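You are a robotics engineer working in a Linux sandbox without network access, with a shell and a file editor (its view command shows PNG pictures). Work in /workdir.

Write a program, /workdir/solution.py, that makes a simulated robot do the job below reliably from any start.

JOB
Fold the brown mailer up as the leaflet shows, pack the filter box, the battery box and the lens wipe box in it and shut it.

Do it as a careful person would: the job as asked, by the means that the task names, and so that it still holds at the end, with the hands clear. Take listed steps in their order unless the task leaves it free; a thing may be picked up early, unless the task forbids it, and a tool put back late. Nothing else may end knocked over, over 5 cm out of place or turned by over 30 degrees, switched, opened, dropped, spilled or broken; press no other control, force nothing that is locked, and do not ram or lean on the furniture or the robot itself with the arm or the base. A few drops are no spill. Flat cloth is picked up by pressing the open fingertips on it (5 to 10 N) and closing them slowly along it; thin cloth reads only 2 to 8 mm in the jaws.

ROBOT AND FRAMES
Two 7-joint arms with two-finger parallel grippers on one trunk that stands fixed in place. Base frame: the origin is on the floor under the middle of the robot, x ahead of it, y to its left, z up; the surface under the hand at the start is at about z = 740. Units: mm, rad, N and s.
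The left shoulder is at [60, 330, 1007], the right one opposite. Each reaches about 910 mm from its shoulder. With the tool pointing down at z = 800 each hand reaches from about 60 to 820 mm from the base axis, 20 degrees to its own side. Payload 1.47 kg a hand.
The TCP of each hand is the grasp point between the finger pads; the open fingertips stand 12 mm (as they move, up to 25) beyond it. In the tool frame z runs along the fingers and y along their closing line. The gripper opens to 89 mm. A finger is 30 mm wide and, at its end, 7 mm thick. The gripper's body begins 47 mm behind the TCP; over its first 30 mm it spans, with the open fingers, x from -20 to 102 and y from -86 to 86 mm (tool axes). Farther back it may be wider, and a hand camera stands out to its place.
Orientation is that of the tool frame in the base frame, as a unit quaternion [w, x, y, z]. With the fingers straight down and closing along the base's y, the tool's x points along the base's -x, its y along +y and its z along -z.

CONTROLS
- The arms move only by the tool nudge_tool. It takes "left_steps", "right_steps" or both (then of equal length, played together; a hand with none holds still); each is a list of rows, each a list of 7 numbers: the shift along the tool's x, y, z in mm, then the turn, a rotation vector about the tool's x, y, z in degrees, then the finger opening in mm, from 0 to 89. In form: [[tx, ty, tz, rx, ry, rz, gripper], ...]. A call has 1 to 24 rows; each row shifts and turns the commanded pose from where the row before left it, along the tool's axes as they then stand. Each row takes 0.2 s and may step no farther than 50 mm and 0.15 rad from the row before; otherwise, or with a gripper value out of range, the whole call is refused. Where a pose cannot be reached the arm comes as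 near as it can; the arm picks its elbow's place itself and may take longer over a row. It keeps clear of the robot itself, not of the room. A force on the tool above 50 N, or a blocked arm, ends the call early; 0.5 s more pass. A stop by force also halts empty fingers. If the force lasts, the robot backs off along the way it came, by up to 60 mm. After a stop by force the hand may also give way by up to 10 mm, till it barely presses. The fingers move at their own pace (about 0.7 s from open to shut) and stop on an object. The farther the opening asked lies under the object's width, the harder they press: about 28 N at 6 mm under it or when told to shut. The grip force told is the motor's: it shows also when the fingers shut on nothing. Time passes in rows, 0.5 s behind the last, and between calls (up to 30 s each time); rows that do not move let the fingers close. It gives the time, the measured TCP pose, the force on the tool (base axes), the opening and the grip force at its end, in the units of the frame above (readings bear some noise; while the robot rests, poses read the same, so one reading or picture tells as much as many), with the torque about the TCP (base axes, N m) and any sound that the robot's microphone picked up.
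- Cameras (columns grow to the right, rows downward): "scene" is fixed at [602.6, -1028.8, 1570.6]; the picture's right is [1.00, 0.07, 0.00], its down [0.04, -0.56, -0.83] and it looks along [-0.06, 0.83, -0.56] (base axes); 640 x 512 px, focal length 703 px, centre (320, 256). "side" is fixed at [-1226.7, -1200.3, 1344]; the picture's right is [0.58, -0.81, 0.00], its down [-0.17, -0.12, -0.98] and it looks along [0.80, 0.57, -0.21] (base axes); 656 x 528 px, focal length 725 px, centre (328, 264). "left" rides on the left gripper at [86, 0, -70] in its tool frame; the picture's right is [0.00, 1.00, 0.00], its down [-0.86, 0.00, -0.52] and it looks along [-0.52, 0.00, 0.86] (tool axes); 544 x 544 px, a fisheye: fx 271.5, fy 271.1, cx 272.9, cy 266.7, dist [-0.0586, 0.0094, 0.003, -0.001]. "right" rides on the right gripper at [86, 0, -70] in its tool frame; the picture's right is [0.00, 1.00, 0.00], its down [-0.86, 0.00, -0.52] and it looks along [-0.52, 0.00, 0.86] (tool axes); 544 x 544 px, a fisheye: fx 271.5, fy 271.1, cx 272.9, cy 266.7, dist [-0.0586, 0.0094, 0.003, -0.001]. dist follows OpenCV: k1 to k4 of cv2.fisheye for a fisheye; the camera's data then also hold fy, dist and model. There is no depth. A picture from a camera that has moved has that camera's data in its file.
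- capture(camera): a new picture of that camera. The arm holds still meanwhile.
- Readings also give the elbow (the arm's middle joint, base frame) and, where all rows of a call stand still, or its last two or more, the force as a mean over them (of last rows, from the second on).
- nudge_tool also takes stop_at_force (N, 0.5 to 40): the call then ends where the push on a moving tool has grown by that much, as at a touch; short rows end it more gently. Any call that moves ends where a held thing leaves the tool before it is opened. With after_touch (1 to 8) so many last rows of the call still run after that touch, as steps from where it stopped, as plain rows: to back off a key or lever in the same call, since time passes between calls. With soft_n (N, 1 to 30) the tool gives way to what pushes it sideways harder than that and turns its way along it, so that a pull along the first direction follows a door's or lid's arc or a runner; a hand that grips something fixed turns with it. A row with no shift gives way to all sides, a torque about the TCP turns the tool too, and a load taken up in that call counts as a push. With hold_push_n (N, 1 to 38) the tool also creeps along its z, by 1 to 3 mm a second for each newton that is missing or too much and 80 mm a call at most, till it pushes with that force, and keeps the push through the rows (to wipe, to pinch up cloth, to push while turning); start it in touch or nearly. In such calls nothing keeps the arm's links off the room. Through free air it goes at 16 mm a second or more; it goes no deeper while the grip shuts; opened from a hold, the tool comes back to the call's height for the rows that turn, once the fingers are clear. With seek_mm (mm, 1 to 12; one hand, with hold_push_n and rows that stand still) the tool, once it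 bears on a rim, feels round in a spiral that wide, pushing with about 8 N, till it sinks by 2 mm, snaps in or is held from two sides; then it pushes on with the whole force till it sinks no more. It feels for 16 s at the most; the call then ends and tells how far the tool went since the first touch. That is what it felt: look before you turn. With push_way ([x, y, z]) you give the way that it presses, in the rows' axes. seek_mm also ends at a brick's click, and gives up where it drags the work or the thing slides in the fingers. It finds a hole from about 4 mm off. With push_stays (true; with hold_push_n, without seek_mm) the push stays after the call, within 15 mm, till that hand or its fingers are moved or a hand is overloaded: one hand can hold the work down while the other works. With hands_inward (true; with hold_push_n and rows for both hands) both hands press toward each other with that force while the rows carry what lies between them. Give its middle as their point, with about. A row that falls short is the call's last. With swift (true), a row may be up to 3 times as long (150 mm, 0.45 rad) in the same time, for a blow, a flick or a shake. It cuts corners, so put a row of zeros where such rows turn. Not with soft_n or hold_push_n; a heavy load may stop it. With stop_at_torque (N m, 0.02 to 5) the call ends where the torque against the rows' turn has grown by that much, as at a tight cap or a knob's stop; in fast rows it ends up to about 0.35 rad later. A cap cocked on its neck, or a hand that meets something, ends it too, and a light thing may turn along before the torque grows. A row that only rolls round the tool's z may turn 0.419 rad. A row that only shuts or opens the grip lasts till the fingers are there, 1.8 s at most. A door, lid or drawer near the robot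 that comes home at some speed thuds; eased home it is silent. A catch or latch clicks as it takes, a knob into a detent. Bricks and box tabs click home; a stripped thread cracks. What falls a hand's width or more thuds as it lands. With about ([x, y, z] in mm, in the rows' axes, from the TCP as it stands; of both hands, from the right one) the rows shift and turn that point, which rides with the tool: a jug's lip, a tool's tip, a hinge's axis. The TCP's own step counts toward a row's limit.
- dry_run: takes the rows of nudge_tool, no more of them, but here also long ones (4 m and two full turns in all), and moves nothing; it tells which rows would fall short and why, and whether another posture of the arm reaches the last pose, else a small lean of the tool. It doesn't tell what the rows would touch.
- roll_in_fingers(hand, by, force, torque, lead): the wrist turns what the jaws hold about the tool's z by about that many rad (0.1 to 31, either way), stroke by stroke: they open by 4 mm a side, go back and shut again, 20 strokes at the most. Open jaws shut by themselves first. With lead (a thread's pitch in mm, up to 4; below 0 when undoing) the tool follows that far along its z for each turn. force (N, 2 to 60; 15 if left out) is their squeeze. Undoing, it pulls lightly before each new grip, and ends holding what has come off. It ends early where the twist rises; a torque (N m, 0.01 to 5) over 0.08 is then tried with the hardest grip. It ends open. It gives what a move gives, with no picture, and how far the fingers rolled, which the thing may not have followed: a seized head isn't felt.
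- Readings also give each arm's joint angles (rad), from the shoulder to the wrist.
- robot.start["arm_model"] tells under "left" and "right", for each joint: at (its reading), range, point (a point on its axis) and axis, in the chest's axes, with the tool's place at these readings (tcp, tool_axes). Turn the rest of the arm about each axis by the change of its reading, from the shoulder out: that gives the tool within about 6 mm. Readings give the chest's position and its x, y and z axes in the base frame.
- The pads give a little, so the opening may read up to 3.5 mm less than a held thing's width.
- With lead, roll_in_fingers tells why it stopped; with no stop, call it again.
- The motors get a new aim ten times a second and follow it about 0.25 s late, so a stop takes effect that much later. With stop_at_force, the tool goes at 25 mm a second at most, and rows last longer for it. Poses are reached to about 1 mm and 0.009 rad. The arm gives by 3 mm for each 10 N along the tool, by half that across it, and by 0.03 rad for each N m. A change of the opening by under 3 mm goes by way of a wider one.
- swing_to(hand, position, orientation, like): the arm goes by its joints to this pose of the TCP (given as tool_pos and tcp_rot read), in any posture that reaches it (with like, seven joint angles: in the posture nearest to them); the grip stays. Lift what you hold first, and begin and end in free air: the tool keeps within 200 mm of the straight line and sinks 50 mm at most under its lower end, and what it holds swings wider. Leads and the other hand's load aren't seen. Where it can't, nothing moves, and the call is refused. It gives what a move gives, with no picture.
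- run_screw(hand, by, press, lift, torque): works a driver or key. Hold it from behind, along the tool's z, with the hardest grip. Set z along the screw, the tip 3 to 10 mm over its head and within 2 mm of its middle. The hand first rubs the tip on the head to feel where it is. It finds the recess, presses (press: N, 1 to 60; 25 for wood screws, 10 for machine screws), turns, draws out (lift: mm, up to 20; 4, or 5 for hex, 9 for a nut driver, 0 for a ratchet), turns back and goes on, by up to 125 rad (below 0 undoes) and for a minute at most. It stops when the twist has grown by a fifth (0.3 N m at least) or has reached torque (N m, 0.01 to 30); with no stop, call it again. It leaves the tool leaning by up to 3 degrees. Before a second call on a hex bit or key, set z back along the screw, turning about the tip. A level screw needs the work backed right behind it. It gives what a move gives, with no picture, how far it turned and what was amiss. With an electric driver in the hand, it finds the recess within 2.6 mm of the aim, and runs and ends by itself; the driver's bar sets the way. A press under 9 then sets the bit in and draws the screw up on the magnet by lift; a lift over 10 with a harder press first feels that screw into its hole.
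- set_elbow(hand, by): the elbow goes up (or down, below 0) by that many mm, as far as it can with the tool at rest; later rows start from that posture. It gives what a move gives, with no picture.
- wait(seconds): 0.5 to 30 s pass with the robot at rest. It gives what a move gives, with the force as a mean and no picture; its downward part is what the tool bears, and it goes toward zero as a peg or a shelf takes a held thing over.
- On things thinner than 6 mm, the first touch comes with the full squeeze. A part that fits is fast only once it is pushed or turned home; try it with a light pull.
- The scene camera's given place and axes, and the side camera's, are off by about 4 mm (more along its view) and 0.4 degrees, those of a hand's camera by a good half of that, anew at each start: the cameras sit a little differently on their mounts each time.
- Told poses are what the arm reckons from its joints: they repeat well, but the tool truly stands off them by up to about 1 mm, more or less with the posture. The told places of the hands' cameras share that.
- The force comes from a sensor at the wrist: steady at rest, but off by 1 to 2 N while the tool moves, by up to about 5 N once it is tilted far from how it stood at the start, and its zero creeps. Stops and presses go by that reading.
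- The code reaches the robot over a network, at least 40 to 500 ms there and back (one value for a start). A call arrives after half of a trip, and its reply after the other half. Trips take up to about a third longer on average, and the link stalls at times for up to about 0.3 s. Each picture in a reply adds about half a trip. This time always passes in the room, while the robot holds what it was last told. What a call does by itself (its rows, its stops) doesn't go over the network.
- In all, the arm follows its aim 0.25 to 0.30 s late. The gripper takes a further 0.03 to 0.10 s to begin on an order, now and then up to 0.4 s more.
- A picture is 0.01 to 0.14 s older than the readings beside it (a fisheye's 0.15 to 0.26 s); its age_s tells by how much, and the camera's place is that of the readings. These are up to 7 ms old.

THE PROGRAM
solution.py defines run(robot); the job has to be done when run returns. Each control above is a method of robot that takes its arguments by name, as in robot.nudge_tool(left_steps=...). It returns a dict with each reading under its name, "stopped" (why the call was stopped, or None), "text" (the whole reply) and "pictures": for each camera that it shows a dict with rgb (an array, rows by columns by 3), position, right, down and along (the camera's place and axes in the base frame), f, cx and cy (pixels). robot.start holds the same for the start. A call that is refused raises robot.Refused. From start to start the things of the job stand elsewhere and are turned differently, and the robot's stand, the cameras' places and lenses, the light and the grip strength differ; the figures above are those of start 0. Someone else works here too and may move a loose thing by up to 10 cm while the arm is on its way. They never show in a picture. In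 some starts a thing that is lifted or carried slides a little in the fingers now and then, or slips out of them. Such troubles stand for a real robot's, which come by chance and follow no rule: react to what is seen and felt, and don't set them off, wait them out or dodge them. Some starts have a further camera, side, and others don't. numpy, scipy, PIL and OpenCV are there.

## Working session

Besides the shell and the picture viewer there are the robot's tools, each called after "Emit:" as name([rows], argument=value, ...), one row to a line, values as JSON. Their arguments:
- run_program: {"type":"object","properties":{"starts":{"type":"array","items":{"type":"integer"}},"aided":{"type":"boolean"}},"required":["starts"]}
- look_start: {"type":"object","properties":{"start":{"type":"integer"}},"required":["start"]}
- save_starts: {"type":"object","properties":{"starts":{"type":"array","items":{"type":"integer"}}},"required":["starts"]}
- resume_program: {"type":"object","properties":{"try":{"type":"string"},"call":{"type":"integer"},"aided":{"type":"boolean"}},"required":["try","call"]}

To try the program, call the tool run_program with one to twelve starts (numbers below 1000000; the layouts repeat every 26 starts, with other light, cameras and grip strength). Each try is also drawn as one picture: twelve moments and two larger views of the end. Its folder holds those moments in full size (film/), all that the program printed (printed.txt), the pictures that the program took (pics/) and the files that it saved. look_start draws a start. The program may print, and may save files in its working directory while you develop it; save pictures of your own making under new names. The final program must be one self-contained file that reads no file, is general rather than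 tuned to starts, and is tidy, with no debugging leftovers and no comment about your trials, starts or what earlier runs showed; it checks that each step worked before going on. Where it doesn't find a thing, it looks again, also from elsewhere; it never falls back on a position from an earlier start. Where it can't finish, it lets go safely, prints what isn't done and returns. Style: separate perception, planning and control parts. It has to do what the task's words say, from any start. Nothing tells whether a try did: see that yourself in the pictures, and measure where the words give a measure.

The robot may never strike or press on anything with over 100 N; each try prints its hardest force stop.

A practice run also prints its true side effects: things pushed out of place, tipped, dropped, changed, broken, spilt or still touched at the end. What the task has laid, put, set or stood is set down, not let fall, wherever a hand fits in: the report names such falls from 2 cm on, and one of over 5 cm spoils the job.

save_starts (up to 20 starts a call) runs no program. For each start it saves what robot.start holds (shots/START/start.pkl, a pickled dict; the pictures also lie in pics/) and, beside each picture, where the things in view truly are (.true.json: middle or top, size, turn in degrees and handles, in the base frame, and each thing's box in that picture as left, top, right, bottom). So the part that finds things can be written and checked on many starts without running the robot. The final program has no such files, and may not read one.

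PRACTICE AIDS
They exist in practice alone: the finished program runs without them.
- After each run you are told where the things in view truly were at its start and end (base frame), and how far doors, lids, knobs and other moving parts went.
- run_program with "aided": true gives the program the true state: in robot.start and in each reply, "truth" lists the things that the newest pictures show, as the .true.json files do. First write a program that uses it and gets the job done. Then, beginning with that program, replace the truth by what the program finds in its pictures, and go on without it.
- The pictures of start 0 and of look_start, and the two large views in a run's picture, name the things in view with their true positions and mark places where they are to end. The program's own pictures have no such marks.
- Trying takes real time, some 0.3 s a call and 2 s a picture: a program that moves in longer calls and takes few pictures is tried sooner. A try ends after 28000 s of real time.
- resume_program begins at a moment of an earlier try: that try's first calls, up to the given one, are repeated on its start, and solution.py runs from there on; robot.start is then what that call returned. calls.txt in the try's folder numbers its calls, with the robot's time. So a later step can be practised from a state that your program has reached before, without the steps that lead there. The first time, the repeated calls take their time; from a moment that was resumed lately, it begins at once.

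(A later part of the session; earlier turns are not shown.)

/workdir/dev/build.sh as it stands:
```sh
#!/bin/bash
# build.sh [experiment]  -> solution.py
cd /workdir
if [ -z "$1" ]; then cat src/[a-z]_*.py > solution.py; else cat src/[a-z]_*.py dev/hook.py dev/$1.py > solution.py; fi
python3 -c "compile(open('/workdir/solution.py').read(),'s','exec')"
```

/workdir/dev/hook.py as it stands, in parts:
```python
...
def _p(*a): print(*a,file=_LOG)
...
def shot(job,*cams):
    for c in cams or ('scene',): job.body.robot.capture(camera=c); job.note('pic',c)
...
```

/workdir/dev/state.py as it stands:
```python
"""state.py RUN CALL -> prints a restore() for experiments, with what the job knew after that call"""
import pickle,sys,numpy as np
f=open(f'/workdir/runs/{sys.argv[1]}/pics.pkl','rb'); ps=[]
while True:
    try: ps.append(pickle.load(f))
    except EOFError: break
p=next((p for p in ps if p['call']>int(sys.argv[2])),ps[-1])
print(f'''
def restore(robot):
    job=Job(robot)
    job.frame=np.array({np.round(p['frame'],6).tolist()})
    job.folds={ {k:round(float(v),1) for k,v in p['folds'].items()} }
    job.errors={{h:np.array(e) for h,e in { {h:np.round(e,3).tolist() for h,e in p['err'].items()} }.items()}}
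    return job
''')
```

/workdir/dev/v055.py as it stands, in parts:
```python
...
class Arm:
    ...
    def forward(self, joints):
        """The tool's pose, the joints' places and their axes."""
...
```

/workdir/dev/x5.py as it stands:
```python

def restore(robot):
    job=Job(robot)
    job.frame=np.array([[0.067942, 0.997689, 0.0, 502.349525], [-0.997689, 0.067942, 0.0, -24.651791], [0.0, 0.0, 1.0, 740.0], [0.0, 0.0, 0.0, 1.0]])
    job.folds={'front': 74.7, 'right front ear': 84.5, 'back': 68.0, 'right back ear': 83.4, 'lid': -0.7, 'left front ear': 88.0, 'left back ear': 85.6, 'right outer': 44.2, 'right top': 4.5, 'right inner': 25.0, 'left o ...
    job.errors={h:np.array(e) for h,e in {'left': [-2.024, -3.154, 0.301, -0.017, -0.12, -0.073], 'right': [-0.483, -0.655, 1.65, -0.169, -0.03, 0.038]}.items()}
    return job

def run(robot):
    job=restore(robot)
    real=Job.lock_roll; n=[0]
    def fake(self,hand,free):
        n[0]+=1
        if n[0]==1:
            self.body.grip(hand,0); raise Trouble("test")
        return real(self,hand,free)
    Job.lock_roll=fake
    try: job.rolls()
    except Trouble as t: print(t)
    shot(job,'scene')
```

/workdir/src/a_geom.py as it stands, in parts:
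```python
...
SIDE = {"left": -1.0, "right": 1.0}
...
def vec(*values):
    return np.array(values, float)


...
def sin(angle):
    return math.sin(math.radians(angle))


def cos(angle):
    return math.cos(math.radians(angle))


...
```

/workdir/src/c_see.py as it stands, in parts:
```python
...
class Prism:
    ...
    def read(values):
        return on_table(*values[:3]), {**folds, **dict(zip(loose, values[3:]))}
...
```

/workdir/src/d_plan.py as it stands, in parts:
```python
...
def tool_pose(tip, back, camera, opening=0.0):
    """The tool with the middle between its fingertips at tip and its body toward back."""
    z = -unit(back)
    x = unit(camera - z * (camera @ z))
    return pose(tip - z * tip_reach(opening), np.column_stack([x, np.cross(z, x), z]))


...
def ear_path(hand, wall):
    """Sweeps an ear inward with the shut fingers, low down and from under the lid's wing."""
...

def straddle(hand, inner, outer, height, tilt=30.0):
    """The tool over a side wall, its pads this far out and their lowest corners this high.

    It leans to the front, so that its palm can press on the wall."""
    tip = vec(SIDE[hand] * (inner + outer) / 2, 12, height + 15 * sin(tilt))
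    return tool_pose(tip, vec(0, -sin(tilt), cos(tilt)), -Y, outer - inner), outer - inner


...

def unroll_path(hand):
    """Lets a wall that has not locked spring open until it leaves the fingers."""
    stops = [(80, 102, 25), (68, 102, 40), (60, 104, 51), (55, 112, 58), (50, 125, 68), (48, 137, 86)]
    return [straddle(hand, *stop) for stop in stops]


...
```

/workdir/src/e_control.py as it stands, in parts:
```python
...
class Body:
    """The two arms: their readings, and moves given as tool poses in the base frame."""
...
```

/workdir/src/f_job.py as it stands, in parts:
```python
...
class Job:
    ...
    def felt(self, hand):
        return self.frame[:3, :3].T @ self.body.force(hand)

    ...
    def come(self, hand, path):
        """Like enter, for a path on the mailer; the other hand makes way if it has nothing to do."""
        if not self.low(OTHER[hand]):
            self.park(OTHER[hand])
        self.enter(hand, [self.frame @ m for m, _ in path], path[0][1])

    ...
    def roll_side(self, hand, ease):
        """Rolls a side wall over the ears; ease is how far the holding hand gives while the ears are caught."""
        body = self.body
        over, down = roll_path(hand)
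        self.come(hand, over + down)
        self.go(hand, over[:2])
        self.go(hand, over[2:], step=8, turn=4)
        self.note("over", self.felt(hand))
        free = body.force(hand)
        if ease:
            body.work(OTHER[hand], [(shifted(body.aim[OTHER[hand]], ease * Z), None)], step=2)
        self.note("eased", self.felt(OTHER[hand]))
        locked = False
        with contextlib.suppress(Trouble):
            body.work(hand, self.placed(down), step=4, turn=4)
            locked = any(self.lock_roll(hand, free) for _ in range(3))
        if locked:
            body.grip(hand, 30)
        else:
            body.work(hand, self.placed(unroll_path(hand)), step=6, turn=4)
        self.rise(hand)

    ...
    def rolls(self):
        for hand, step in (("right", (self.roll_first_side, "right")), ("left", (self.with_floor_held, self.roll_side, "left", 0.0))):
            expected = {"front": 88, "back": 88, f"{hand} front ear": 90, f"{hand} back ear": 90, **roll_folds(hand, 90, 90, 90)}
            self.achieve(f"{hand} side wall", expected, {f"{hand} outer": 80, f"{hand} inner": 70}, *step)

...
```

```bash
cd /workdir; python3 - <<'EOF'
s=open('src/d_plan.py').read()
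old=s[s.index("def straddle(hand"):s.index("def unroll_path")]
new='''def straddle(hand, inner, outer, height, tilt=30.0, drop=0.0):
    """The tool over a side wall: its pads this far out, the inner one this high and the outer one lower by drop.

    It leans to the front, so that its palm can press on the wall."""
    side, opening = SIDE[hand], math.hypot(outer - inner, drop)
    tip = vec(side * (inner + outer) / 2, 12, height - drop / 2 + 15 * sin(tilt))
    back = cos(tilt) * vec(side * drop, 0, outer - inner) / opening - sin(tilt) * Y
    return tool_pose(tip, back, -Y, opening), opening


def roll_path(hand, folds):
    """One finger pushes the inner wall over, the other backs the outer wall, and they close on both."""
    if folds[f"{hand} top"] + folds[f"{hand} inner"] < 65:
        over = [(228, 288, 135, 0), (228, 288, 85, 0), (150, 210, 85, 0), (100, 160, 88, 10), (62, 125, 86, 20),
                (55, 125, 73), (55.5, 120, 65), (57, 110, 58)]
    else:
        over = [(110, 175, 140, 15, 30), (110, 175, 100, 15, 30), (105, 165, 76, 15, 32), (80, 130, 74, 20, 26),
                (60, 107, 72, 25, 20), (56, 103, 64, 30, 10), (57, 102, 58, 30, 3)]
    over += [(60, 101, 51), (64, 100, 45)]
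    down = [(68, 100, 40), (72, 100, 35), (76, 100, 30), (80, 100, 26), (85, 100, 24), (90, 100, 23)]
    return [straddle(hand, *stop) for stop in over], [straddle(hand, *stop) for stop in down]


'''
s=s.replace(old,new)
open('src/d_plan.py','w').write(s)
s=open('src/f_job.py').read()
s=s.replace("over, down = roll_path(hand)","over, down = roll_path(hand, self.folds)")
open('src/f_job.py','w').write(s)
EOF
(python3 dev/state.py 062_start46 33; cat <<'EOF'
def run(robot):
    job=restore(robot)
    real=Job.go
    def go(self,hand,path,**o):
        if hand=='right' and o.get('step')==8:
            for p in path: real(self,hand,[p],**o); self.note('stop',self.felt(hand))
        else: real(self,hand,path,**o)
    Job.go=go
    try: job.rolls()
    except Trouble as t: print(t)
    shot(job,'scene')
EOF
) > dev/x5.py; dev/build.sh x5
```

```text
(no output)
```

Emit:
resume_program(try="062_start46", call=281, aided=true)

```text
start 46: the program ran to its end; ended at 954 s after 87 calls; force stops 0; side effects: none; picture: runs/063_start46/film.png
truly, at the start (base frame, mm): brown mailer middle [582.0, 33.0, 741.0], turned 40.0 degrees; filter box middle [534.0, 376.0, 748.0], turned -154.0 degrees; brown mailer inside top [579.0, 36.0, 743.0], turned 40.0 degrees; battery box middle [524.0, -203.0, 751.0], turned 120.0 degrees; lens wipe box middle [677.0, -242.0, 749.0], turned 81.0 degrees; brown mailer lid middle [464.0, 175.0, 741.0], turned to -0.0 degrees (shut 90.0, open 0.0); brown mailer left lid wing middle [379.0, 106.0, 741.0], turned to 0.0 degrees (shut 90.0, open 0.0); brown mailer tuck flap middle [408.0, 243.0, 741.0], turned to -0.0 degrees (shut 90.0, open 0.0); brown mailer back wall middle [523.0, 105.0, 741.0], turned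 to -0.0 degrees (shut 90.0, open 0.0); brown mailer left inner wall middle [429.0, -94.0, 741.0], turned to 0.0 degrees (shut 90.0, open 0.0); brown mailer left back ear middle [429.0, 26.0, 741.0], turned to 0.0 degrees (shut 90.0, open 0.0); brown mailer left wall top middle [455.0, -72.0, 741.0], turned to 0.0 degrees (shut 90.0, open 0.0); brown mailer right lid wing middle [549.0, 246.0, 741.0], turned to 0.0 degrees (shut 90.0, open 0.0); brown mailer left front ear middle [546.0, -116.0, 741.0], turned to -0.0 degrees (shut 90.0, open 0.0); brown mailer left outer wall middle [482.0, -50.0, 741.0], turned to 0.0 degrees (shut 90.0, open 0.0); brown mailer right back ear middle [618.0, 182.0, 741.0], turned to 0.0 degrees (shut 90.0, open 0.0)
truly, at the end (base frame, mm): brown mailer middle [503.0, -25.0, 741.0], turned -85.0 degrees; filter box middle [534.0, 376.0, 748.0], turned -154.0 degrees; brown mailer inside top [507.0, -25.0, 743.0], turned -85.0 degrees; battery box middle [468.0, -431.0, 751.0], turned 50.0 degrees; lens wipe box middle [579.0, -448.0, 749.0], turned 50.0 degrees; brown mailer tuck flap middle [566.0, -20.0, 952.0], turned to 0.0 degrees (shut 90.0, open 0.0); brown mailer left lid wing middle [556.0, 90.0, 865.0], turned to 0.1 degrees (shut 90.0, open 0.0); brown mailer right lid wing middle [574.0, -130.0, 865.0], turned to 0.2 degrees (shut 90.0, open 0.0); brown mailer left wall top middle [495.0, 70.0, 805.0], turned to 88.8 degrees (shut 90.0, open 0.0); brown mailer right wall top middle [511.0, -120.0, 805.0], turned to 88.4 degrees (shut 90.0, open 0.0); brown mailer lid middle [565.0, -20.0, 864.0], turned to -0.2 degrees (shut 90.0, open 0.0); brown mailer left front ear middle [461.0, 67.0, 772.0], turned to 89.5 degrees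 (shut 90.0, open 0.0); brown mailer right front ear middle [477.0, -123.0, 772.0], turned to 89.5 degrees (shut 90.0, open 0.0); brown mailer left outer wall middle [495.0, 73.0, 773.0], turned to 89.6 degrees (shut 90.0, open 0.0); brown mailer left inner wall middle [496.0, 66.0, 774.0], turned to 90.6 degrees (shut 90.0, open 0.0); brown mailer right outer wall middle [511.0, -124.0, 773.0], turned to 89.6 degrees (shut 90.0, open 0.0)
truly, parts that move: brown mailer lid turns from 90 (shut) to 0 (open) degrees: -0 at the start, -0.3 to -0 on the way, -0.2 at the end; brown mailer left lid wing turns from 90 (shut) to 0 (open) degrees: 0 at the start, 0 to 0.1 on the way, 0.1 at the end; brown mailer tuck flap turns from 90 (shut) to 0 (open) degrees: -0 at the start, -0 to -0 on the way, 0 at the end; brown mailer back wall turns from 90 (shut) to 0 (open) degrees: -0 at the start, -0 to 89.6 on the way, 89.6 at the end; brown mailer left inner wall turns from 90 (shut) to 0 (open) degrees: 0 at the start, 0 to 139.8 on the way, 90.6 at the end; brown mailer left back ear turns from 90 (shut) to 0 (open) degrees: 0 at the start, 0 to 90.2 on the way, 89.5 at the end; brown mailer left wall top turns from 90 (shut) to 0 (open) degrees: 0 at the start, 0 to 89.9 on the way, 88.8 at the end; brown mailer right lid wing turns from 90 (shut) to 0 (open) degrees: 0 at the start, 0 to 0.2 on the way, 0.2 at the end
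```

```bash
cd /workdir; cut -c1-200 runs/063_start46/log.txt | head -70
```

```text
784.6 #1 enter left 0.0 | Lbe=84 Lfe=85 Lin=30 Lout=35 Ltop=1 Rin=79 b=77 bat=468,-431,751_y50 f=80 fil=534,376,748_y-154 len=579,-448,749_y50 ~=503,-26,741_y-86
792.5 #4 square 28.4 [ 0.2 -0.6  5.1] | Lbe=85 Lfe=86 Rfe=87 b=84 f=90
793.9 #5 touched [-96.3  -0.3  80.2] [-0.3 -0.5  3.6] | b=83 f=89
796.8 #7 held [-97.3  -1.9  74.8] [-0.2 -1.7 11.3] | Lbe=84 Lout=33 b=89 f=91
796.8 #7 enter right 0.8 |
804.0 #10 stop [ 0.6 -1.1 -0.7] | Lbe=85 Lfe=87 Rbe=87 Rfe=88 Rout=50 Rtop=26 ~=503,-26,742_y-86
805.6 #11 stop [ 1.2 -1.  -0.1] | Lfe=88 Rbe=88 Rfe=89 Rin=83 Rout=60 Rtop=27
807.0 #12 stop [ 1.6 -0.1 -0.4] | Rbe=89 Rin=79 Rout=83 Rtop=26 ~=503,-26,742_y-86_t1
808.5 #13 stop [ 1.8 -0.4 -0.2] | Rfe=90 Rout=87 ~=503,-26,743_y-86_t1
809.9 #14 stop [ 0.8 -0.4  0. ] | Lbe=86 Rbe=90 Rin=83 Rout=88 Rtop=27 ~=503,-26,741_y-86
811.4 #15 stop [ 0.7 -0.7 -0.1] | Rin=92 Rout=90 Rtop=28 ~=503,-26,742_y-86
812.4 #16 stop [ 1.1 -0.5  1.6] | Rin=99 Rtop=32 ~=503,-26,741_y-86
812.4 #16 over [ 1.1 -0.5  1.6] |
813.9 #17 eased [0.6 0.2 4.5] | Lbe=85 Lfe=85
822.5 #24 pinch 9.2 [ 0.2 -0.2  2.3] | Lbe=84 Lfe=84 Rin=124 Rout=91 Rtop=55
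825.2 #25 soft 9.2 [ 0.3 -0.9 -0.3] [95.1 -1.6 52. ] | Lbe=85 Lfe=85 Rin=121 Rout=90 Rtop=58
830.4 #29 load 9.5 [-2.1 -2.5  6.7] 43.2 | Lfe=84 Rin=120 Rtop=59
831.8 #30 load 9.2 [-1.7 -2.  13.3] 42.6 | Rin=119 Rtop=60
833.2 #31 load 9.2 [-0.9 -1.7 18.4] 41.9 | Rin=115 Rtop=65
   >> heard: click, click
834.5 #32 load 9.5 [-2.5 -2.7 24.1] 39.7 | Rin=100 Rtop=80
835.9 #33 load 9.5 [-1.6 -2.1 30. ] 39.2 | Rin=99 Rtop=82
837.2 #34 load 9.2 [-3.2 -4.2 37.3] 38.3 | Rin=92 Rtop=88
838.4 #35 load 9.5 [-1.  -1.1 38.9] 38.1 | ~=502,-26,741_y-86
842.1 #36 pressed 2 [ 2.4 -1.3 40. ] | Rin=91 Rtop=90 ~=502,-26,741_y-85
862.3 #46 look | Lfe=85 Rtop=89 ~=503,-26,741_y-85
      seen [502.5 -24.7 -85.2] f=90 Rfe=90 b=89 Rbe=90 lid=1 Lfe=88 Lbe=90 Rout=88 Rtop=90 Rin=90 Lout=35 Ltop=1 Lin=27
869.0 #47 enter right 0.1 | f=90
880.1 #50 touched [-0.9  0.3 -0.1] | b=90
883.5 #52 held [-0.9 -0.  -0.7] [-2.  -1.8 23.5] |
883.5 #52 enter left 1.4 |
896.7 #56 over [ 0.5 -0.5  2.7] | Lbe=90 Lfe=90 Lin=119 Lout=90 Ltop=12
896.7 #56 eased [ 1.3 -1.9 23.3] |
905.5 #63 pinch 9.2 [5.3 1.6 0.8] | Lin=123 Lout=91 Ltop=57 ~=503,-25,741_y-85
908.3 #64 soft 9.2 [1.8 1.2 0.6] [-94.3   0.7  52.3] | Lin=121 Lout=90 Ltop=59
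913.9 #68 load 9.5 [-1.1  2.   6. ] 43.6 | Lin=120
915.2 #69 load 9.2 [-3.1  3.8 12.1] 42.5 | Lin=119 Ltop=61
916.6 #70 load 9.5 [-2.   2.4 18.1] 41.6 | Lin=115 Ltop=65
   >> heard: click, click
918.0 #71 load 9.5 [-0.4  1.1 22. ] 39.9 | Lin=100 Ltop=81
919.3 #72 load 9.5 [-2.8  3.2 29.2] 39.4 | Lin=98 Ltop=82 Rtop=88
920.7 #73 load 9.5 [-3.6  3.3 35.7] 38.9 | Lin=94 Ltop=87
921.9 #74 load 9.5 [-0.9  0.5 36.6] 38.8 | Lin=93
922.9 #75 load 9.2 [-1.   0.6 39.6] 38.6 | Lin=92 Ltop=88
926.6 #76 pressed 2 [-0.5 -0.6 41.3] | Lin=91 Ltop=89
952.3 #86 look |
      seen [502.7 -24.6 -85.3] f=89 Rfe=90 b=89 Rbe=90 lid=1 Lfe=90 Lbe=90 Rout=88 Rtop=90 Rin=90 Lout=88 Ltop=90 Lin=90
952.3 #87 pic scene |
```

```bash
cd /workdir; (python3 dev/state.py 059_start11 109; cat <<'EOF'
def run(robot):
    job=restore(robot); b=job.body
    real=Body.swing
    def swing(self,hand,goal,joints):
        q0=np.array(self.reading[hand+'_joint angles']); arm=self.arms[hand]
        _p('swing',hand,np.round(q0,2).tolist(),np.round(joints,2).tolist())
        for t in np.linspace(0,1,9):
            tool,pts,_=arm.forward(q0+t*(joints-q0)); _p(t,pts[2],pts[3],pts[4],pts[5],tool[:3,3])
        try: real(self,hand,goal,joints)
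        finally:
            q=np.array(self.reading[hand+'_joint angles']); tool,pts,_=arm.forward(q)
            _p('after',np.round(q,2).tolist(),pts[2],pts[3],pts[4],pts[5],tool[:3,3], self.reading[hand+'_elbow'])
            q=np.array(self.reading['right_joint angles']); tool,pts,_=self.arms['right'].forward(q)
            _p('right',np.round(q,2).tolist(),pts[2],pts[3],pts[4],pts[5],tool[:3,3])
            shot(job,'scene')
    Body.swing=swing
    there,_=ear_path('left','front')
    try: job.come('left',there)
    except Trouble as t: print(t)
EOF
) > dev/x5.py; dev/build.sh x5
```

```text
(no output)
```

Emit:
resume_program(try="059_start11", call=115, aided=true)

```text
start 11: the program ran to its end; ended at 330 s after 2 calls; force stops 0; side effects: spares box is still touched; picture: runs/064_start11/film.png
truly, at the start (base frame, mm): brown mailer middle [546.0, -112.0, 741.0], turned -87.0 degrees; filter box middle [633.0, 153.0, 748.0], turned 83.0 degrees; brown mailer inside top [550.0, -112.0, 743.0], turned -87.0 degrees; battery box middle [627.0, -424.0, 751.0], turned 40.0 degrees; lens wipe box middle [773.0, -417.0, 749.0], turned -127.0 degrees; brown mailer right inner wall middle [557.0, -311.0, 741.0], turned to 0.0 degrees (shut 90.0, open 0.0); brown mailer right wall top middle [555.0, -277.0, 741.0], turned to 0.0 degrees (shut 90.0, open 0.0); brown mailer right outer wall middle [553.0, -242.0, 741.0], turned to 0.0 degrees (shut 90.0, open 0.0); brown mailer right front ear middle [461.0, -239.0, 741.0], turned to -0.0 degrees (shut 90.0, open 0.0); brown mailer right back ear middle [644.0, -229.0, 741.0], turned to 0.0 degrees (shut 90.0, open 0.0); brown mailer left front ear middle [448.0, 5.0, 741.0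], turned to -0.0 degrees (shut 90.0, open 0.0); brown mailer left outer wall middle [539.0, 18.0, 741.0], turned to 0.0 degrees (shut 90.0, open 0.0); brown mailer left wall top middle [537.0, 53.0, 741.0], turned to 0.0 degrees (shut 90.0, open 0.0); brown mailer left inner wall middle [535.0, 87.0, 741.0], turned to 0.0 degrees (shut 90.0, open 0.0); brown mailer front wall middle [453.0, -117.0, 741.0], turned to 0.0 degrees (shut 90.0, open 0.0); brown mailer left back ear middle [631.0, 15.0, 741.0], turned to 0.0 degrees (shut 90.0, open 0.0)
truly, at the end (base frame, mm): brown mailer middle [556.0, -45.0, 741.0], turned -90.0 degrees; filter box middle [659.0, 320.0, 748.0], turned 130.0 degrees; brown mailer inside top [560.0, -45.0, 743.0], turned -90.0 degrees; battery box middle [627.0, -424.0, 751.0], turned 40.0 degrees; lens wipe box middle [773.0, -417.0, 749.0], turned -127.0 degrees; brown mailer front wall middle [488.0, -45.0, 772.0], turned to 78.3 degrees (shut 90.0, open 0.0); brown mailer back wall middle [625.0, -44.0, 772.0], turned to 76.2 degrees (shut 90.0, open 0.0); brown mailer right outer wall middle [557.0, -175.0, 742.0], turned to 0.3 degrees (shut 90.0, open 0.0); brown mailer right front ear middle [495.0, -167.0, 772.0], turned to 12.7 degrees (shut 90.0, open 0.0); brown mailer right back ear middle [619.0, -166.0, 772.0], turned to 14.1 degrees (shut 90.0, open 0.0); brown mailer right wall top middle [557.0, -209.0, 742.0], turned to -0.2 degrees (shut 90.0, open 0.0); brown mailer lid middle [647.0, -44.0, 861.0], turned to -0.3 degrees (shut 90.0, open 0.0); brown mailer right lid wing middle [648.0, -154.0, 862.0], turned to 0.5 degrees (shut 90.0, open 0.0); brown mailer left outer wall middle [555.0, 85.0, 742.0], turned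 to 0.1 degrees (shut 90.0, open 0.0); brown mailer left front ear middle [487.0, 77.0, 771.0], turned to -1.2 degrees (shut 90.0, open 0.0); brown mailer right inner wall middle [557.0, -244.0, 742.0], turned to 0.4 degrees (shut 90.0, open 0.0)
truly, parts that move: brown mailer right inner wall turns from 90 (shut) to 0 (open) degrees: 0 at the start, 0 to 0.8 on the way, 0.4 at the end; brown mailer right wall top turns from 90 (shut) to 0 (open) degrees: 0 at the start, -0.4 to 0 on the way, -0.2 at the end; brown mailer right outer wall turns from 90 (shut) to 0 (open) degrees: 0 at the start, -0.7 to 0.4 on the way, 0.3 at the end; brown mailer right front ear turns from 90 (shut) to 0 (open) degrees: -0 at the start, -0.6 to 70.3 on the way, 12.7 at the end; brown mailer right back ear turns from 90 (shut) to 0 (open) degrees: 0 at the start, -1 to 72 on the way, 14.1 at the end; brown mailer left front ear turns from 90 (shut) to 0 (open) degrees: -0 at the start, -1.9 to 0.1 on the way, -1.2 at the end; brown mailer left outer wall turns from 90 (shut) to 0 (open) degrees: 0 at the start, -0.4 to 0.1 on the way, 0.1 at the end; brown mailer left wall top turns from 90 (shut) to 0 (open) degrees: 0 at the start, 0 to 0.1 on the way, 0.1 at the end
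a swing was stopped: stopped (left hand): the arm was blocked; the commanded pose is now the measured one
```

```bash
cd /workdir; cut -c1-220 runs/064_start11/log.txt | head -40; ls runs/064_start11/pics
```

```text
327.2 #0 enter left 0.7 | Lfe=-1 Rbe=14 Rfe=13 Rw=1 b=77 bat=627,-424,751_y40 f=78 fil=659,320,748_y130 len=773,-417,749_y-127 ~=555,-45,741_y-90
swing left [-0.08, -0.68, 0.19, 2.34, 0.12, 1.47, -1.52] [1.87, 0.94, -2.08, 1.89, 0.8, 1.76, 1.22]
0.0 [-124.6  314.5 1234.5] [ -83.9  307.8 1267. ] [ 263.5  279.2 1309.3] [ 263.5  279.2 1309.3] [ 339.5  275.  1062.4]
0.125 [ -73.9  351.5 1267.1] [ -27.4  348.7 1291.1] [ 322.6  320.3 1285.1] [ 322.6  320.3 1285.1] [ 350.7  257.8 1036.1]
0.25 [ -14.   361.3 1288.9] [  36.7  360.4 1302.2] [ 381.6  339.1 1239.7] [ 381.6  339.1 1239.7] [362.1 245.1 999.9]
0.375 [  42.3  342.8 1299.2] [  94.7  343.3 1302.2] [ 427.7  340.8 1190.9] [ 427.7  340.8 1190.9] [372.5 238.8 960.1]
0.5 [  83.1  300.2 1297.5] [ 135.3  302.9 1293.5] [ 457.7  331.6 1157.3] [ 457.7  331.6 1157.3] [384.  240.4 927.1]
0.625 [  99.4  242.9 1283.8] [ 151.3  248.4 1278. ] [ 473.3  311.3 1153. ] [ 473.3  311.3 1153. ] [401.1 245.4 913.9]
0.75 [  87.3  182.9 1258.8] [ 139.2  190.  1257.2] [ 472.3  273.3 1183.4] [ 472.3  273.3 1183.4] [424.8 242.1 931.4]
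0.875 [  48.2  132.8 1223.4] [  99.8  138.5 1231.3] [ 442.9  212.4 1243.1] [ 442.9  212.4 1243.1] [445.4 215.  984.9]
1.0 [ -10.8  103.5 1179.2] [  37.4  104.3 1199.8] [ 367.   135.5 1316.9] [ 367.   135.5 1316.9] [ 440.4  155.4 1070. ]
   >> the left forearm leant on something, up to 40 N
   >> stopped (left hand): the arm was blocked; the commanded pose is now the measured one
   !! TROUBLE a swing was stopped: stopped (left hand): the arm was blocked; the commanded pose is now the measured one
after [0.52, -0.36, -0.35, 2.1, 0.27, 1.74, -0.8] [ -29.6  380.4 1281.6] [  19.4  373.3 1298.8] [ 364.6  309.7 1310.5] [ 364.6  309.7 1310.5] [ 332.6  215.9 1072. ] [20.0, 373.0, 1299.1]
right [0.2, 0.52, 0.26, 2.0, -0.11, 0.56, -2.63] [ 203.1 -300.7 1260.6] [ 243.2 -278.5 1235.1] [ 471.7 -140.  1007.2] [ 471.7 -140.  1007.2] [547.5 -78.3 768.2]
329.7 #2 pic scene | b=76 ~=556,-45,741_y-90
151_scene.json
151_scene.png
```

View /workdir/runs/064_start11/film.png

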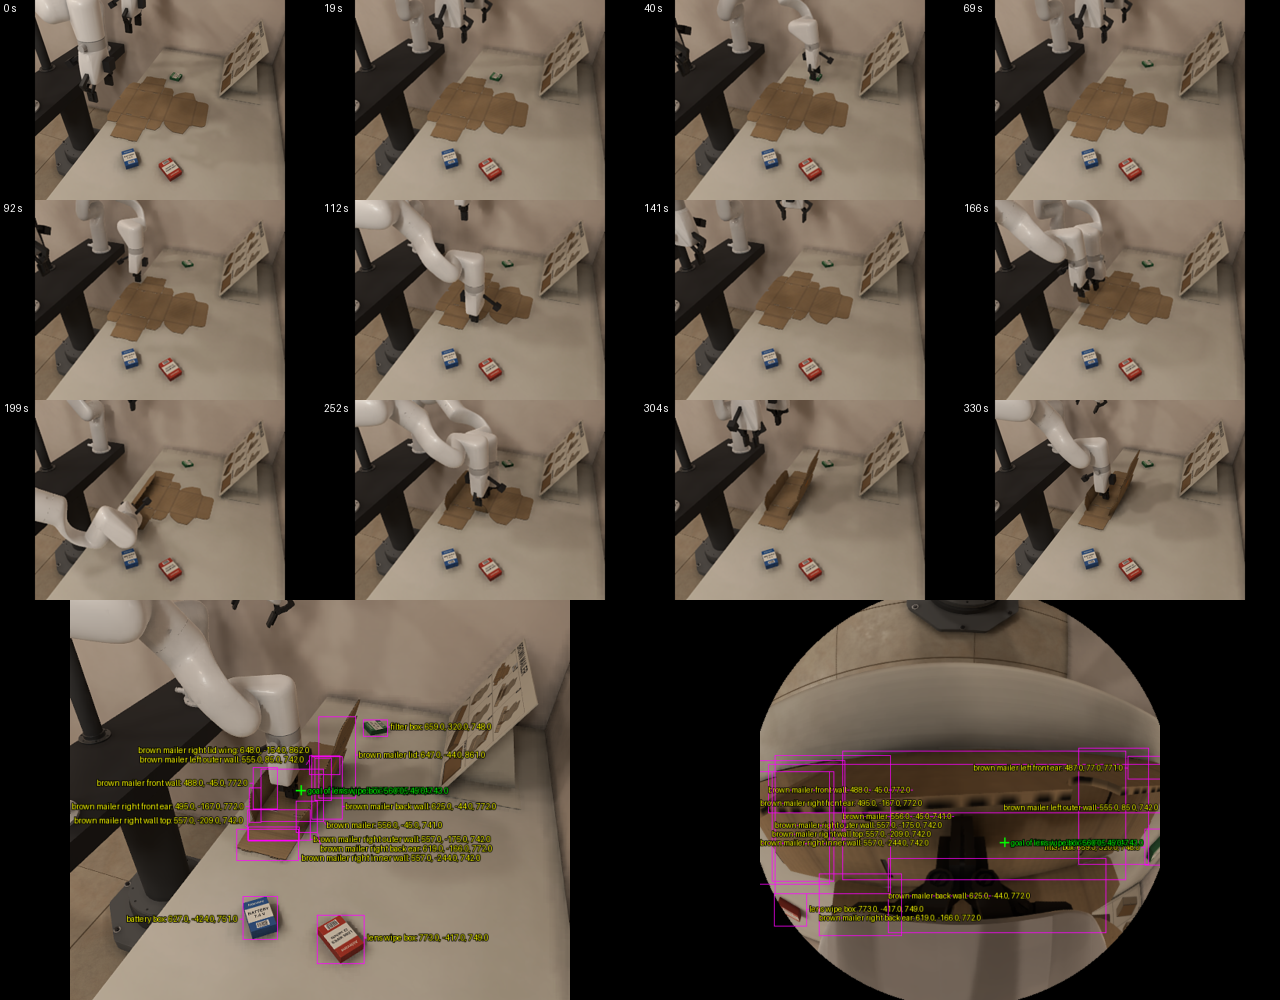

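```bash
cd /workdir; cat src/c_see.py
```

```text
# ---------------------------------------------------------------------------
# Perception
# ---------------------------------------------------------------------------

MAILER = "mailer"
# Weights of red, green and blue that bring a thing out against the table.
TINTS = {MAILER: (1.0, 0.0, -1.0), "lens wipe box": (1.0, -1.0, 0.0),
         "battery box": (-1.0, 0.0, 1.0), "filter box": (-1.0, 1.0, 0.0)}
CAMERA_PLAY = vec(2.5, 2.5, 4.0, 0.25, 0.25, 0.25)
GRAIN = 4.0
LEFT_LIMIT = 420.0


class Area(namedtuple("Area", "x0 x1 y0 y1")):
    """A level rectangle; its maps have a row for each x and a column for each y."""

    def points(self, z=TABLE_TOP, step=GRAIN):
        x, y = np.meshgrid(np.arange(self.x0, self.x1, step), np.arange(self.y0, self.y1, step), indexing="ij")
        return np.dstack([x, y, np.full(x.shape, z)])

    def look_up(self, image, points):
        cells = np.round((points[..., :2] - (self.x0, self.y0)) / GRAIN).astype(int)
        cells = np.clip(cells, 0, np.array(image.shape) - 1)
        return image[cells[..., 0], cells[..., 1]]

    def drawn(self, outlines):
        """A map that is 1 inside these polygons."""
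        image = np.zeros(self.points().shape[:2], np.float32)
        for outline in outlines:
            cells = (np.asarray(outline)[:, 1::-1] - (self.y0, self.x0)) / GRAIN
            cv2.fillPoly(image, [np.round(16 * cells).astype(np.int32)], 1.0, shift=4)
        return image


TABLE = Area(120.0, 1080.0, -720.0, 720.0)


class Lens:
    """Where a hand camera stands and how it draws."""

    def __init__(self, picture):
        self.place = np.array(picture["position"], float)
        self.axes = np.array([picture["right"], picture["down"], picture["along"]], float)
        self.focal = vec(picture["f"], picture.get("fy", picture["f"]))
        self.centre = vec(picture["cx"], picture["cy"])
        self.bend = [*picture["dist"][::-1], 1.0] if picture.get("model") == "fisheye" else None

    def project(self, points, error):
        """Pixels of points, for a camera that sits askew by error (a shift in mm, a turn in degrees)."""
        seen = (points - self.place) @ self.axes.T
        seen = seen + error[:3] + np.cross(np.radians(error[3:]), seen)
        off_axis = np.hypot(seen[..., 0], seen[..., 1]) + 1e-9
        angle = np.minimum(np.arctan2(off_axis, seen[..., 2]), 1.5)
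        radius = np.tan(angle) if self.bend is None else angle * np.polyval(self.bend, angle ** 2)
        return self.centre + self.focal * seen[..., :2] * (radius / off_axis)[..., None]


def sample(image, pixels):
    pixels = np.asarray(pixels, np.float32)
    return cv2.remap(image, pixels[..., 0], pixels[..., 1], cv2.INTER_LINEAR)


class View:
    """A picture from a hand with open fingers, its colours given as multiples of the table's."""

    def __init__(self, picture, error):
        self.lens, self.error = Lens(picture), error
        rgb = np.asarray(picture["rgb"], np.float32) + 2.0
        across, down = np.moveaxis((np.dstack(np.indices(rgb.shape[:2])[::-1]) - self.lens.centre) / self.lens.focal, 2, 0)
        fingers = (down > 0.14) & (np.abs(across) > 0.27) | (down > 0.5)
        self.clear = ((np.hypot(across, down) < 1.02) & ~fingers).astype(np.float32)
        spots = self.project(Area(200, 950, -560, 460).points(step=10))
        colours = sample(rgb, spots)[sample(self.clear, spots) > 0.99]
        self.rgb = rgb / np.median(colours[colours[:, 2] >= np.percentile(colours[:, 2], 65)], axis=0)

    def project(self, points):
        return self.lens.project(points, self.error)

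    def past(self, parts):
        """The view without what these parts hide."""
        view = copy.copy(self)
        view.clear = self.clear * (1 - cv2.dilate(silhouette(self, parts), np.ones((3, 3), np.uint8)))
        return view

    def tint(self, thing):
        return cv2.GaussianBlur(self.rgb @ np.float32(TINTS[thing]), (0, 0), 0.7)

    def mask(self, thing):
        """The pixels that have a thing's colour."""
        rgb = cv2.GaussianBlur(self.rgb, (0, 0), 0.9)
        red, green, blue = np.moveaxis(np.log(rgb), 2, 0)
        found = {MAILER: (red - blue > 0.25) & (green - blue > 0.4 * (red - blue)) & (red > green),
                 "lens wipe box": (red - green > 0.45) & (green - blue < 0.3 * (red - blue)),
                 "battery box": (blue - red > 0.4) & (blue > green),
                 "filter box": (green - red > 0.25) & (green > blue)}[thing]
        return (found & (rgb.max(axis=2) > 0.2)).astype(np.float32)


def top_view(views, layer, z=TABLE_TOP):
    """A layer of the views laid on a level plane, and where any of them sees that plane."""
    points, total, weight = TABLE.points(z), 0.0, 0.0
    for view in views:
        pixels = view.project(points)
        nearness = (300 / np.linalg.norm(points - view.lens.place, axis=2)) ** 6 * (sample(view.clear, pixels) > 0.99)
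        total, weight = total + nearness * sample(layer(view), pixels), weight + nearness
    return (total / (weight + 1e-12)).astype(np.float32), weight > 0


class Prism:
    """A flat part: its faces, and points along its edges with the ways that those run."""

    def __init__(self, outline, height, spacing):
        def line(a, b):
            return np.linspace(a, b, max(2, round(np.linalg.norm(b - a) / spacing) + 1))
        corners = [vec(*corner, 0) for corner in outline]
        low = [line(a, b) for a, b in zip(corners, corners[1:] + corners[:1])]
        high = [edge + height * Z for edge in low]
        posts = [line(corner, corner + height * Z) for corner in corners] if height > spacing else []
        self.faces = [np.vstack(low), np.vstack(high)] + [np.vstack([a, b[::-1]]) for a, b in zip(low, high)]
        self.points = np.vstack([(edge[1:] + edge[:-1]) / 2 for edge in low + high + posts])
        self.ways = np.vstack([[unit(edge[1] - edge[0])] * (len(edge) - 1) for edge in low + high + posts])


PANEL_PRISMS = {name: Prism(panel[3], CARD, 6.0) for name, panel in PANELS.items()}


def rectangle(width, length):
    return [(-width / 2, -length / 2), (width / 2, -length / 2), (width / 2, length / 2), (-width / 2, length / 2)]


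def mailer_parts(frame, folds):
    return [(prism, frame @ panel_pose(name, folds)) for name, prism in PANEL_PRISMS.items()]


def silhouette(view, parts, zoom=1):
    image = np.zeros(zoom * np.array(view.clear.shape), np.float32)
    for prism, place in parts:
        pixels = (view.project(carry(place, np.vstack(prism.faces))) + 0.5) * zoom - 0.5
        for face in np.split(np.round(16 * pixels).astype(np.int32), np.cumsum([len(f) for f in prism.faces[:-1]])):
            cv2.fillPoly(image, [face], 1.0, shift=4)
    return image


Edges = namedtuple("Edges", "part point normal found sought")


def find_edges(view, tint, parts, reach):
    """Looks across the parts' outline, this many pixels either way, for where their tint ends."""
    zoom = 3
    cover = silhouette(view, parts, zoom)
    part = np.concatenate([[i] * len(prism.points) for i, (prism, _) in enumerate(parts)])
    point = np.vstack([prism.points for prism, _ in parts])
    pixels = view.project(np.vstack([carry(place, prism.points) for prism, place in parts]))
    along = view.project(np.vstack([carry(place, prism.points + prism.ways) for prism, place in parts])) - pixels
    along /= np.linalg.norm(along, axis=1, keepdims=True) + 1e-9
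    normal = along[:, ::-1] * (1, -1)

    def across(offsets):
        return pixels[:, None] + normal[:, None] * np.asarray(offsets)[:, None]

    def covered(offsets):
        return sample(cover, (across(offsets) + 0.5) * zoom - 0.5)
    normal *= np.where(covered([1.5]) > covered([-1.5]), -1.0, 1.0)
    offsets = np.arange(-reach - 2.5, reach + 2.6, 0.5)
    outline = (covered([0.6, 2, 4]).max(axis=1) < 0.5) & (covered([-1.5, -3]).min(axis=1) > 0.5)
    outline &= sample(view.clear, across(offsets[[0, -1]])).min(axis=1) > 0.99
    profile = sum(sample(tint, across(offsets) + k * along[:, None]) for k in (-1.5, 0, 1.5)) / 3
    fall = profile[:, :-4] - profile[:, 4:]
    best = 3 + np.argmax(fall[:, 3:-3], axis=1)
    near = np.maximum(np.take_along_axis(fall, best[:, None] + np.arange(-3, 4), axis=1), 1e-6) ** 2
    offset = offsets[best + 2] + 0.5 * (near @ np.arange(-3, 4)) / near.sum(axis=1)
    inside, outside = np.take_along_axis(profile, best[:, None] + (-2, 6), axis=1).T
    good = outline & (inside - outside > 0.06) & (outside < 0.55 * inside)
    return Edges(part[good], point[good], normal[good], (pixels + normal * offset[:, None])[good], int(outline.sum()))


Fit = namedtuple("Fit", "values share count")


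def fit_outline(views, thing, build, guess, spread, reaches=(18, 11, 6, 4, 4), calibrate=False):
    """Adjusts the values that build(values) makes a thing's parts of, until its outline meets the pictures.

    The outline is sought within each of the reaches in turn. With calibrate, the errors of the views' cameras are adjusted as well. The share tells how much of the
    outline was then found in its place."""
    errors = list({id(view.error): view.error for view in views}.values()) if calibrate else []
    prior = np.concatenate([guess, [0.0], *[np.zeros(6)] * len(errors)])
    spreads = np.concatenate([spread, [0.5], *[CAMERA_PLAY] * len(errors)])
    state = np.concatenate([guess, [0.0], *errors])
    tints, count = [view.tint(thing) for view in views], len(guess)

    def misses(state, found):
        for k, error in enumerate(errors):
            error[:] = state[count + 1 + 6 * k:][:6]
        places = np.array([place for _, place in build(state[:count])])
        gaps = []
        for view, edges in zip(views, found):
            points = np.einsum("nij,nj->ni", places[edges.part, :3, :3], edges.point) + places[edges.part, :3, 3]
            gaps.append(np.sum((view.project(points) - edges.found) * edges.normal, axis=1) + state[count])
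        return np.concatenate(gaps)
    for reach in reaches:
        parts = build(state[:count])
        scales = [view.lens.focal[0] / np.linalg.norm(parts[0][1][:3, 3] - view.lens.place) for view in views]
        found = [find_edges(view, tint, parts, max(2, round(reach * scale))) for view, tint, scale in zip(views, tints, scales)]
        for _ in range(4):
            gaps = misses(state, found)
            slopes = np.column_stack([(misses(state + 0.01 * k, found) - gaps) / 0.01 for k in np.eye(len(state))])
            trust = 1 / (1 + (gaps / max(0.5, 0.25 * reach * max(scales))) ** 2)
            state = state - np.linalg.solve(slopes.T @ (trust[:, None] * slopes) + np.diag(spreads ** -2.0),
                                            slopes.T @ (trust * gaps) + (state - prior) / spreads ** 2)
    met = int(np.sum(np.abs(misses(state, found)) < 1.5))
    return Fit(state[:count], met / max(1, sum(edges.sought for edges in found)), met)


def on_table(x, y, yaw):
    return flat_pose(x, y, yaw, TABLE_TOP)


def fit_mailer(views, frame, folds, loose=(), **options):
    """The mailer's frame and folds near the given ones, and the fit. Only the loose creases are measured."""
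    def read(values):
        return on_table(*values[:3]), {**folds, **dict(zip(loose, values[3:]))}
    guess = [*frame[:2, 3], yaw_of(frame), *(folds.get(name, 0.0) for name in loose)]
    fit = fit_outline(views, MAILER, lambda values: mailer_parts(*read(values)), guess,
                      [30, 30, 15] + [8] * len(loose), **options)
    return (*read(fit.values), fit)


def mismatch(views, masks, parts):
    return sum(float(np.sum(view.clear * np.abs(silhouette(view, parts) - mask))) for view, mask in zip(views, masks))


def shift_search(views, masks, frame, folds):
    """The frame near this one in which the mailer best covers what is brown."""
    points = np.vstack([carry(place, prism.points[::7]) for prism, place in mailer_parts(np.eye(4), folds)])
    frames = [frame @ flat_pose(x, y, turn, 0) for x in range(-135, 136, 15) for y in range(-135, 136, 15)
              for turn in range(-32, 33, 8)]
    placed = np.array([carry(m, points) for m in frames])
    scores = sum(sample(view.clear * (2 * mask - 1), view.project(placed)).sum(axis=1) for view, mask in zip(views, masks))
    return min((frames[i] for i in np.argsort(-scores)[:30]), key=lambda m: mismatch(views, masks, mailer_parts(m, folds)))


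def measure_mailer(views, frame, before, expected):
    """The mailer's frame and folds after a step that was to bring some creases to the expected angles. Or None."""
    masks = [view.mask(MAILER) for view in views]
    for moved in (False, True):
        folds = {**before, **expected}
        guess = shift_search(views, masks, frame, folds) if moved else frame
        guess, folds, fit = fit_mailer(views, guess, folds, list(folds))
        for name in expected:
            unbent = before.get(name, 0.0)
            options = [{**folds, name: angle} for angle in (folds[name], (folds[name] + unbent) / 2, unbent)]
            costs = [mismatch(views, masks, mailer_parts(guess, option)) for option in options]
            if min(costs) < costs[0] - 120:
                guess, folds, fit = fit_mailer(views, guess, options[int(np.argmin(costs))], list(folds))
        if fit.share > 0.8 and fit.count > 100:
            return guess, folds
    return None


def find_blank(views):
    """The frame of the flat blank, or None. Fitting its outline also tells how the cameras sit."""
    brown, seen = top_view(views, lambda view: view.mask(MAILER))
    patch, best = Area(-328, 329, -328, 329), (-math.inf,)
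    for turn in range(0, 360, 4):
        inside = patch.drawn([carry(on_table(0, 0, turn), prism.faces[0]) for prism in PANEL_PRISMS.values()])
        pattern = 2 * inside - cv2.dilate(inside, np.ones((7, 7), np.uint8))
        score = cv2.filter2D((2 * brown - 1) * seen, -1, pattern, borderType=cv2.BORDER_CONSTANT)
        row, column = np.unravel_index(np.argmax(score), score.shape)
        best = max(best, (float(score[row, column]), TABLE.x0 + GRAIN * row, TABLE.y0 + GRAIN * column, turn))
    frame, _, fit = fit_mailer(views, on_table(*best[1:]), {}, calibrate=True)
    return frame if fit.share > 0.6 and fit.count > 150 else None


Lying = namedtuple("Lying", "frame size share")


def find_item(views, name, floor=TABLE_TOP, wholly=True):
    """How an item lies on a level at that height, or None. It may lie on any of its faces."""
    flat, best = ITEMS[name], None
    colour, _ = top_view(views, lambda view: view.mask(name), floor + 0.7 * flat.height)
    amount = cv2.boxFilter(colour, -1, (19, 19), normalize=False) * GRAIN ** 2
    points = TABLE.points()[..., :2]
    spots = points[(colour > 0.4) & (np.linalg.norm(points - points[amount >= 0.95 * amount.max()].mean(axis=0), axis=2) < 62)]
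    if amount.max() < 300 or len(spots) < 10:
        return None
    middle, _, turn = cv2.minAreaRect(np.float32(spots))
    for size in (flat, Item(flat.height, flat.length, flat.width), Item(flat.height, flat.width, flat.length)):
        prism = Prism(rectangle(size.width, size.length), size.height, 3.0)

        def build(values):
            return [(prism, flat_pose(*values, floor))]
        for more in (0, 90, 45, 135):
            fit = fit_outline(views, name, build, [*middle, turn + more], [30, 30, 30], (14, 9, 5, 3, 2))
            share = fit.share - 0.15 * (size != flat)
            if best is None or share > best.share:
                shapes = [silhouette(view, build(fit.values)) > 0 for view in views]
                if not wholly or any(shape.any() and view.clear[shape].mean() > 0.97 for view, shape in zip(views, shapes)):
                    best = Lying(flat_pose(*fit.values, floor), size, share)
            if more and best and best.share > 0.7:
                return best
    return best if best and best.share > 0.5 else None


Room = namedtuple("Room", "edge within leaflet")


def distances(mask):
    """How far each cell of a map is from the nearest one that is set."""
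    return GRAIN * cv2.distanceTransform((mask < 0.5).astype(np.uint8), cv2.DIST_L2, 5)


def straight_edges(colour, usable):
    """The rows of a map along which its colour changes from one row to the next."""
    change = np.linalg.norm(np.roll(colour, 1, axis=0) - np.roll(colour, -1, axis=0), axis=2)
    line = vec(*(np.median(row[use]) if use.sum() > 35 else 0.0 for row, use in zip(change, usable)))
    return np.flatnonzero((line > 0.1) & (line >= np.roll(line, 1)) & (line >= np.roll(line, -1)))


def find_room(views, blank):
    """The table's front edge, and maps of how far a place is within the table and from the leaflet. Or None."""
    (red, seen), (green, _), (blue, _) = (top_view(views, lambda view: np.log(view.rgb[..., k])) for k in range(3))
    colour = cv2.GaussianBlur(np.dstack([green, 3 * (red - blue), 3 * (red - green)]), (0, 0), 1.0)
    x, y, _ = np.moveaxis(TABLE.points(), 2, 0)
    from_blank = distances(TABLE.drawn([carry(blank, prism.faces[0]) for prism in PANEL_PRISMS.values()]))
    usable = (from_blank > 16) & (distances(~seen) > 12)
    fronts = x[straight_edges(colour, usable & (y > -450) & (y < 300) & (x < 560)), 0]
    if not len(fronts):
        return None
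    edge = float(fronts.max())
    ends = y[0, straight_edges(colour.transpose(1, 0, 2), (usable & (x > edge + 20) & (y < -440)).T)]
    brown = top_view(views, lambda view: view.mask(MAILER))[0] * ((from_blank > 12) & (x > edge + 300) & (y > -150))
    drawings = cv2.morphologyEx((brown > 0.5).astype(np.uint8), cv2.MORPH_OPEN, np.ones((3, 3), np.uint8)) > 0
    leaflet = np.zeros(seen.shape, np.float32)
    if drawings.any():
        spots = np.column_stack([x[drawings], y[drawings]])
        leaflet = TABLE.drawn([cv2.convexHull(np.float32(np.vstack([spots, spots + (400, 0), spots + (0, 400)])))[:, 0]])
    table = seen & (x > edge) & (y > ends.max(initial=TABLE.y0)) & (y < LEFT_LIMIT)
    return Room(edge, distances(~table), np.minimum(distances(leaflet), 1000.0) - 30.0)
```

```bash
cd /workdir; cat dev/pics.py; grep -l "leant" runs/*/log.txt | head -20; grep -h "leant" runs/05*/log.txt | sort | uniq -c; ls shots | tr '\n' ' '
```

```text
exec(open('/workdir/dev/view.py').read())
def pics(run):
    o=[]
    with open(f'/workdir/runs/{run}/pics.pkl','rb') as f:
        while True:
            try: o.append(pickle.load(f))
            except EOFError: return o
def view_of(p): return View(p['pic'],p['err'][p['hand']].copy())
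def over(v,parts,thing=None):
    im=np.clip(v.rgb*180,0,255).astype(np.uint8)[...,::-1].copy()
    if thing: im[v.mask(thing)>0]=(0,255,255)
    im[v.clear==0]=im[v.clear==0]//2+40
    for pr,pl in parts:
        for u in v.project(carry(pl,pr.points)): cv2.circle(im,tuple(int(round(k)) for k in u),0,(255,0,255),-1)
    return im
def sheet(ims,k=3):
    ims=list(ims)
    while len(ims)%k: ims.append(0*ims[0])
    cv2.imwrite('/workdir/pics/a.png',np.vstack([np.hstack(ims[i:i+k]) for i in range(0,len(ims),k)]))
runs/059_start11/log.txt
runs/064_start11/log.txt
      1    >> the left forearm leant on something, up to 28 N
0 1 10 11 12 13 14 15 16 17 18 19 2 20 21 22 23 24 25 3 4 5 6 7 8 9 
```

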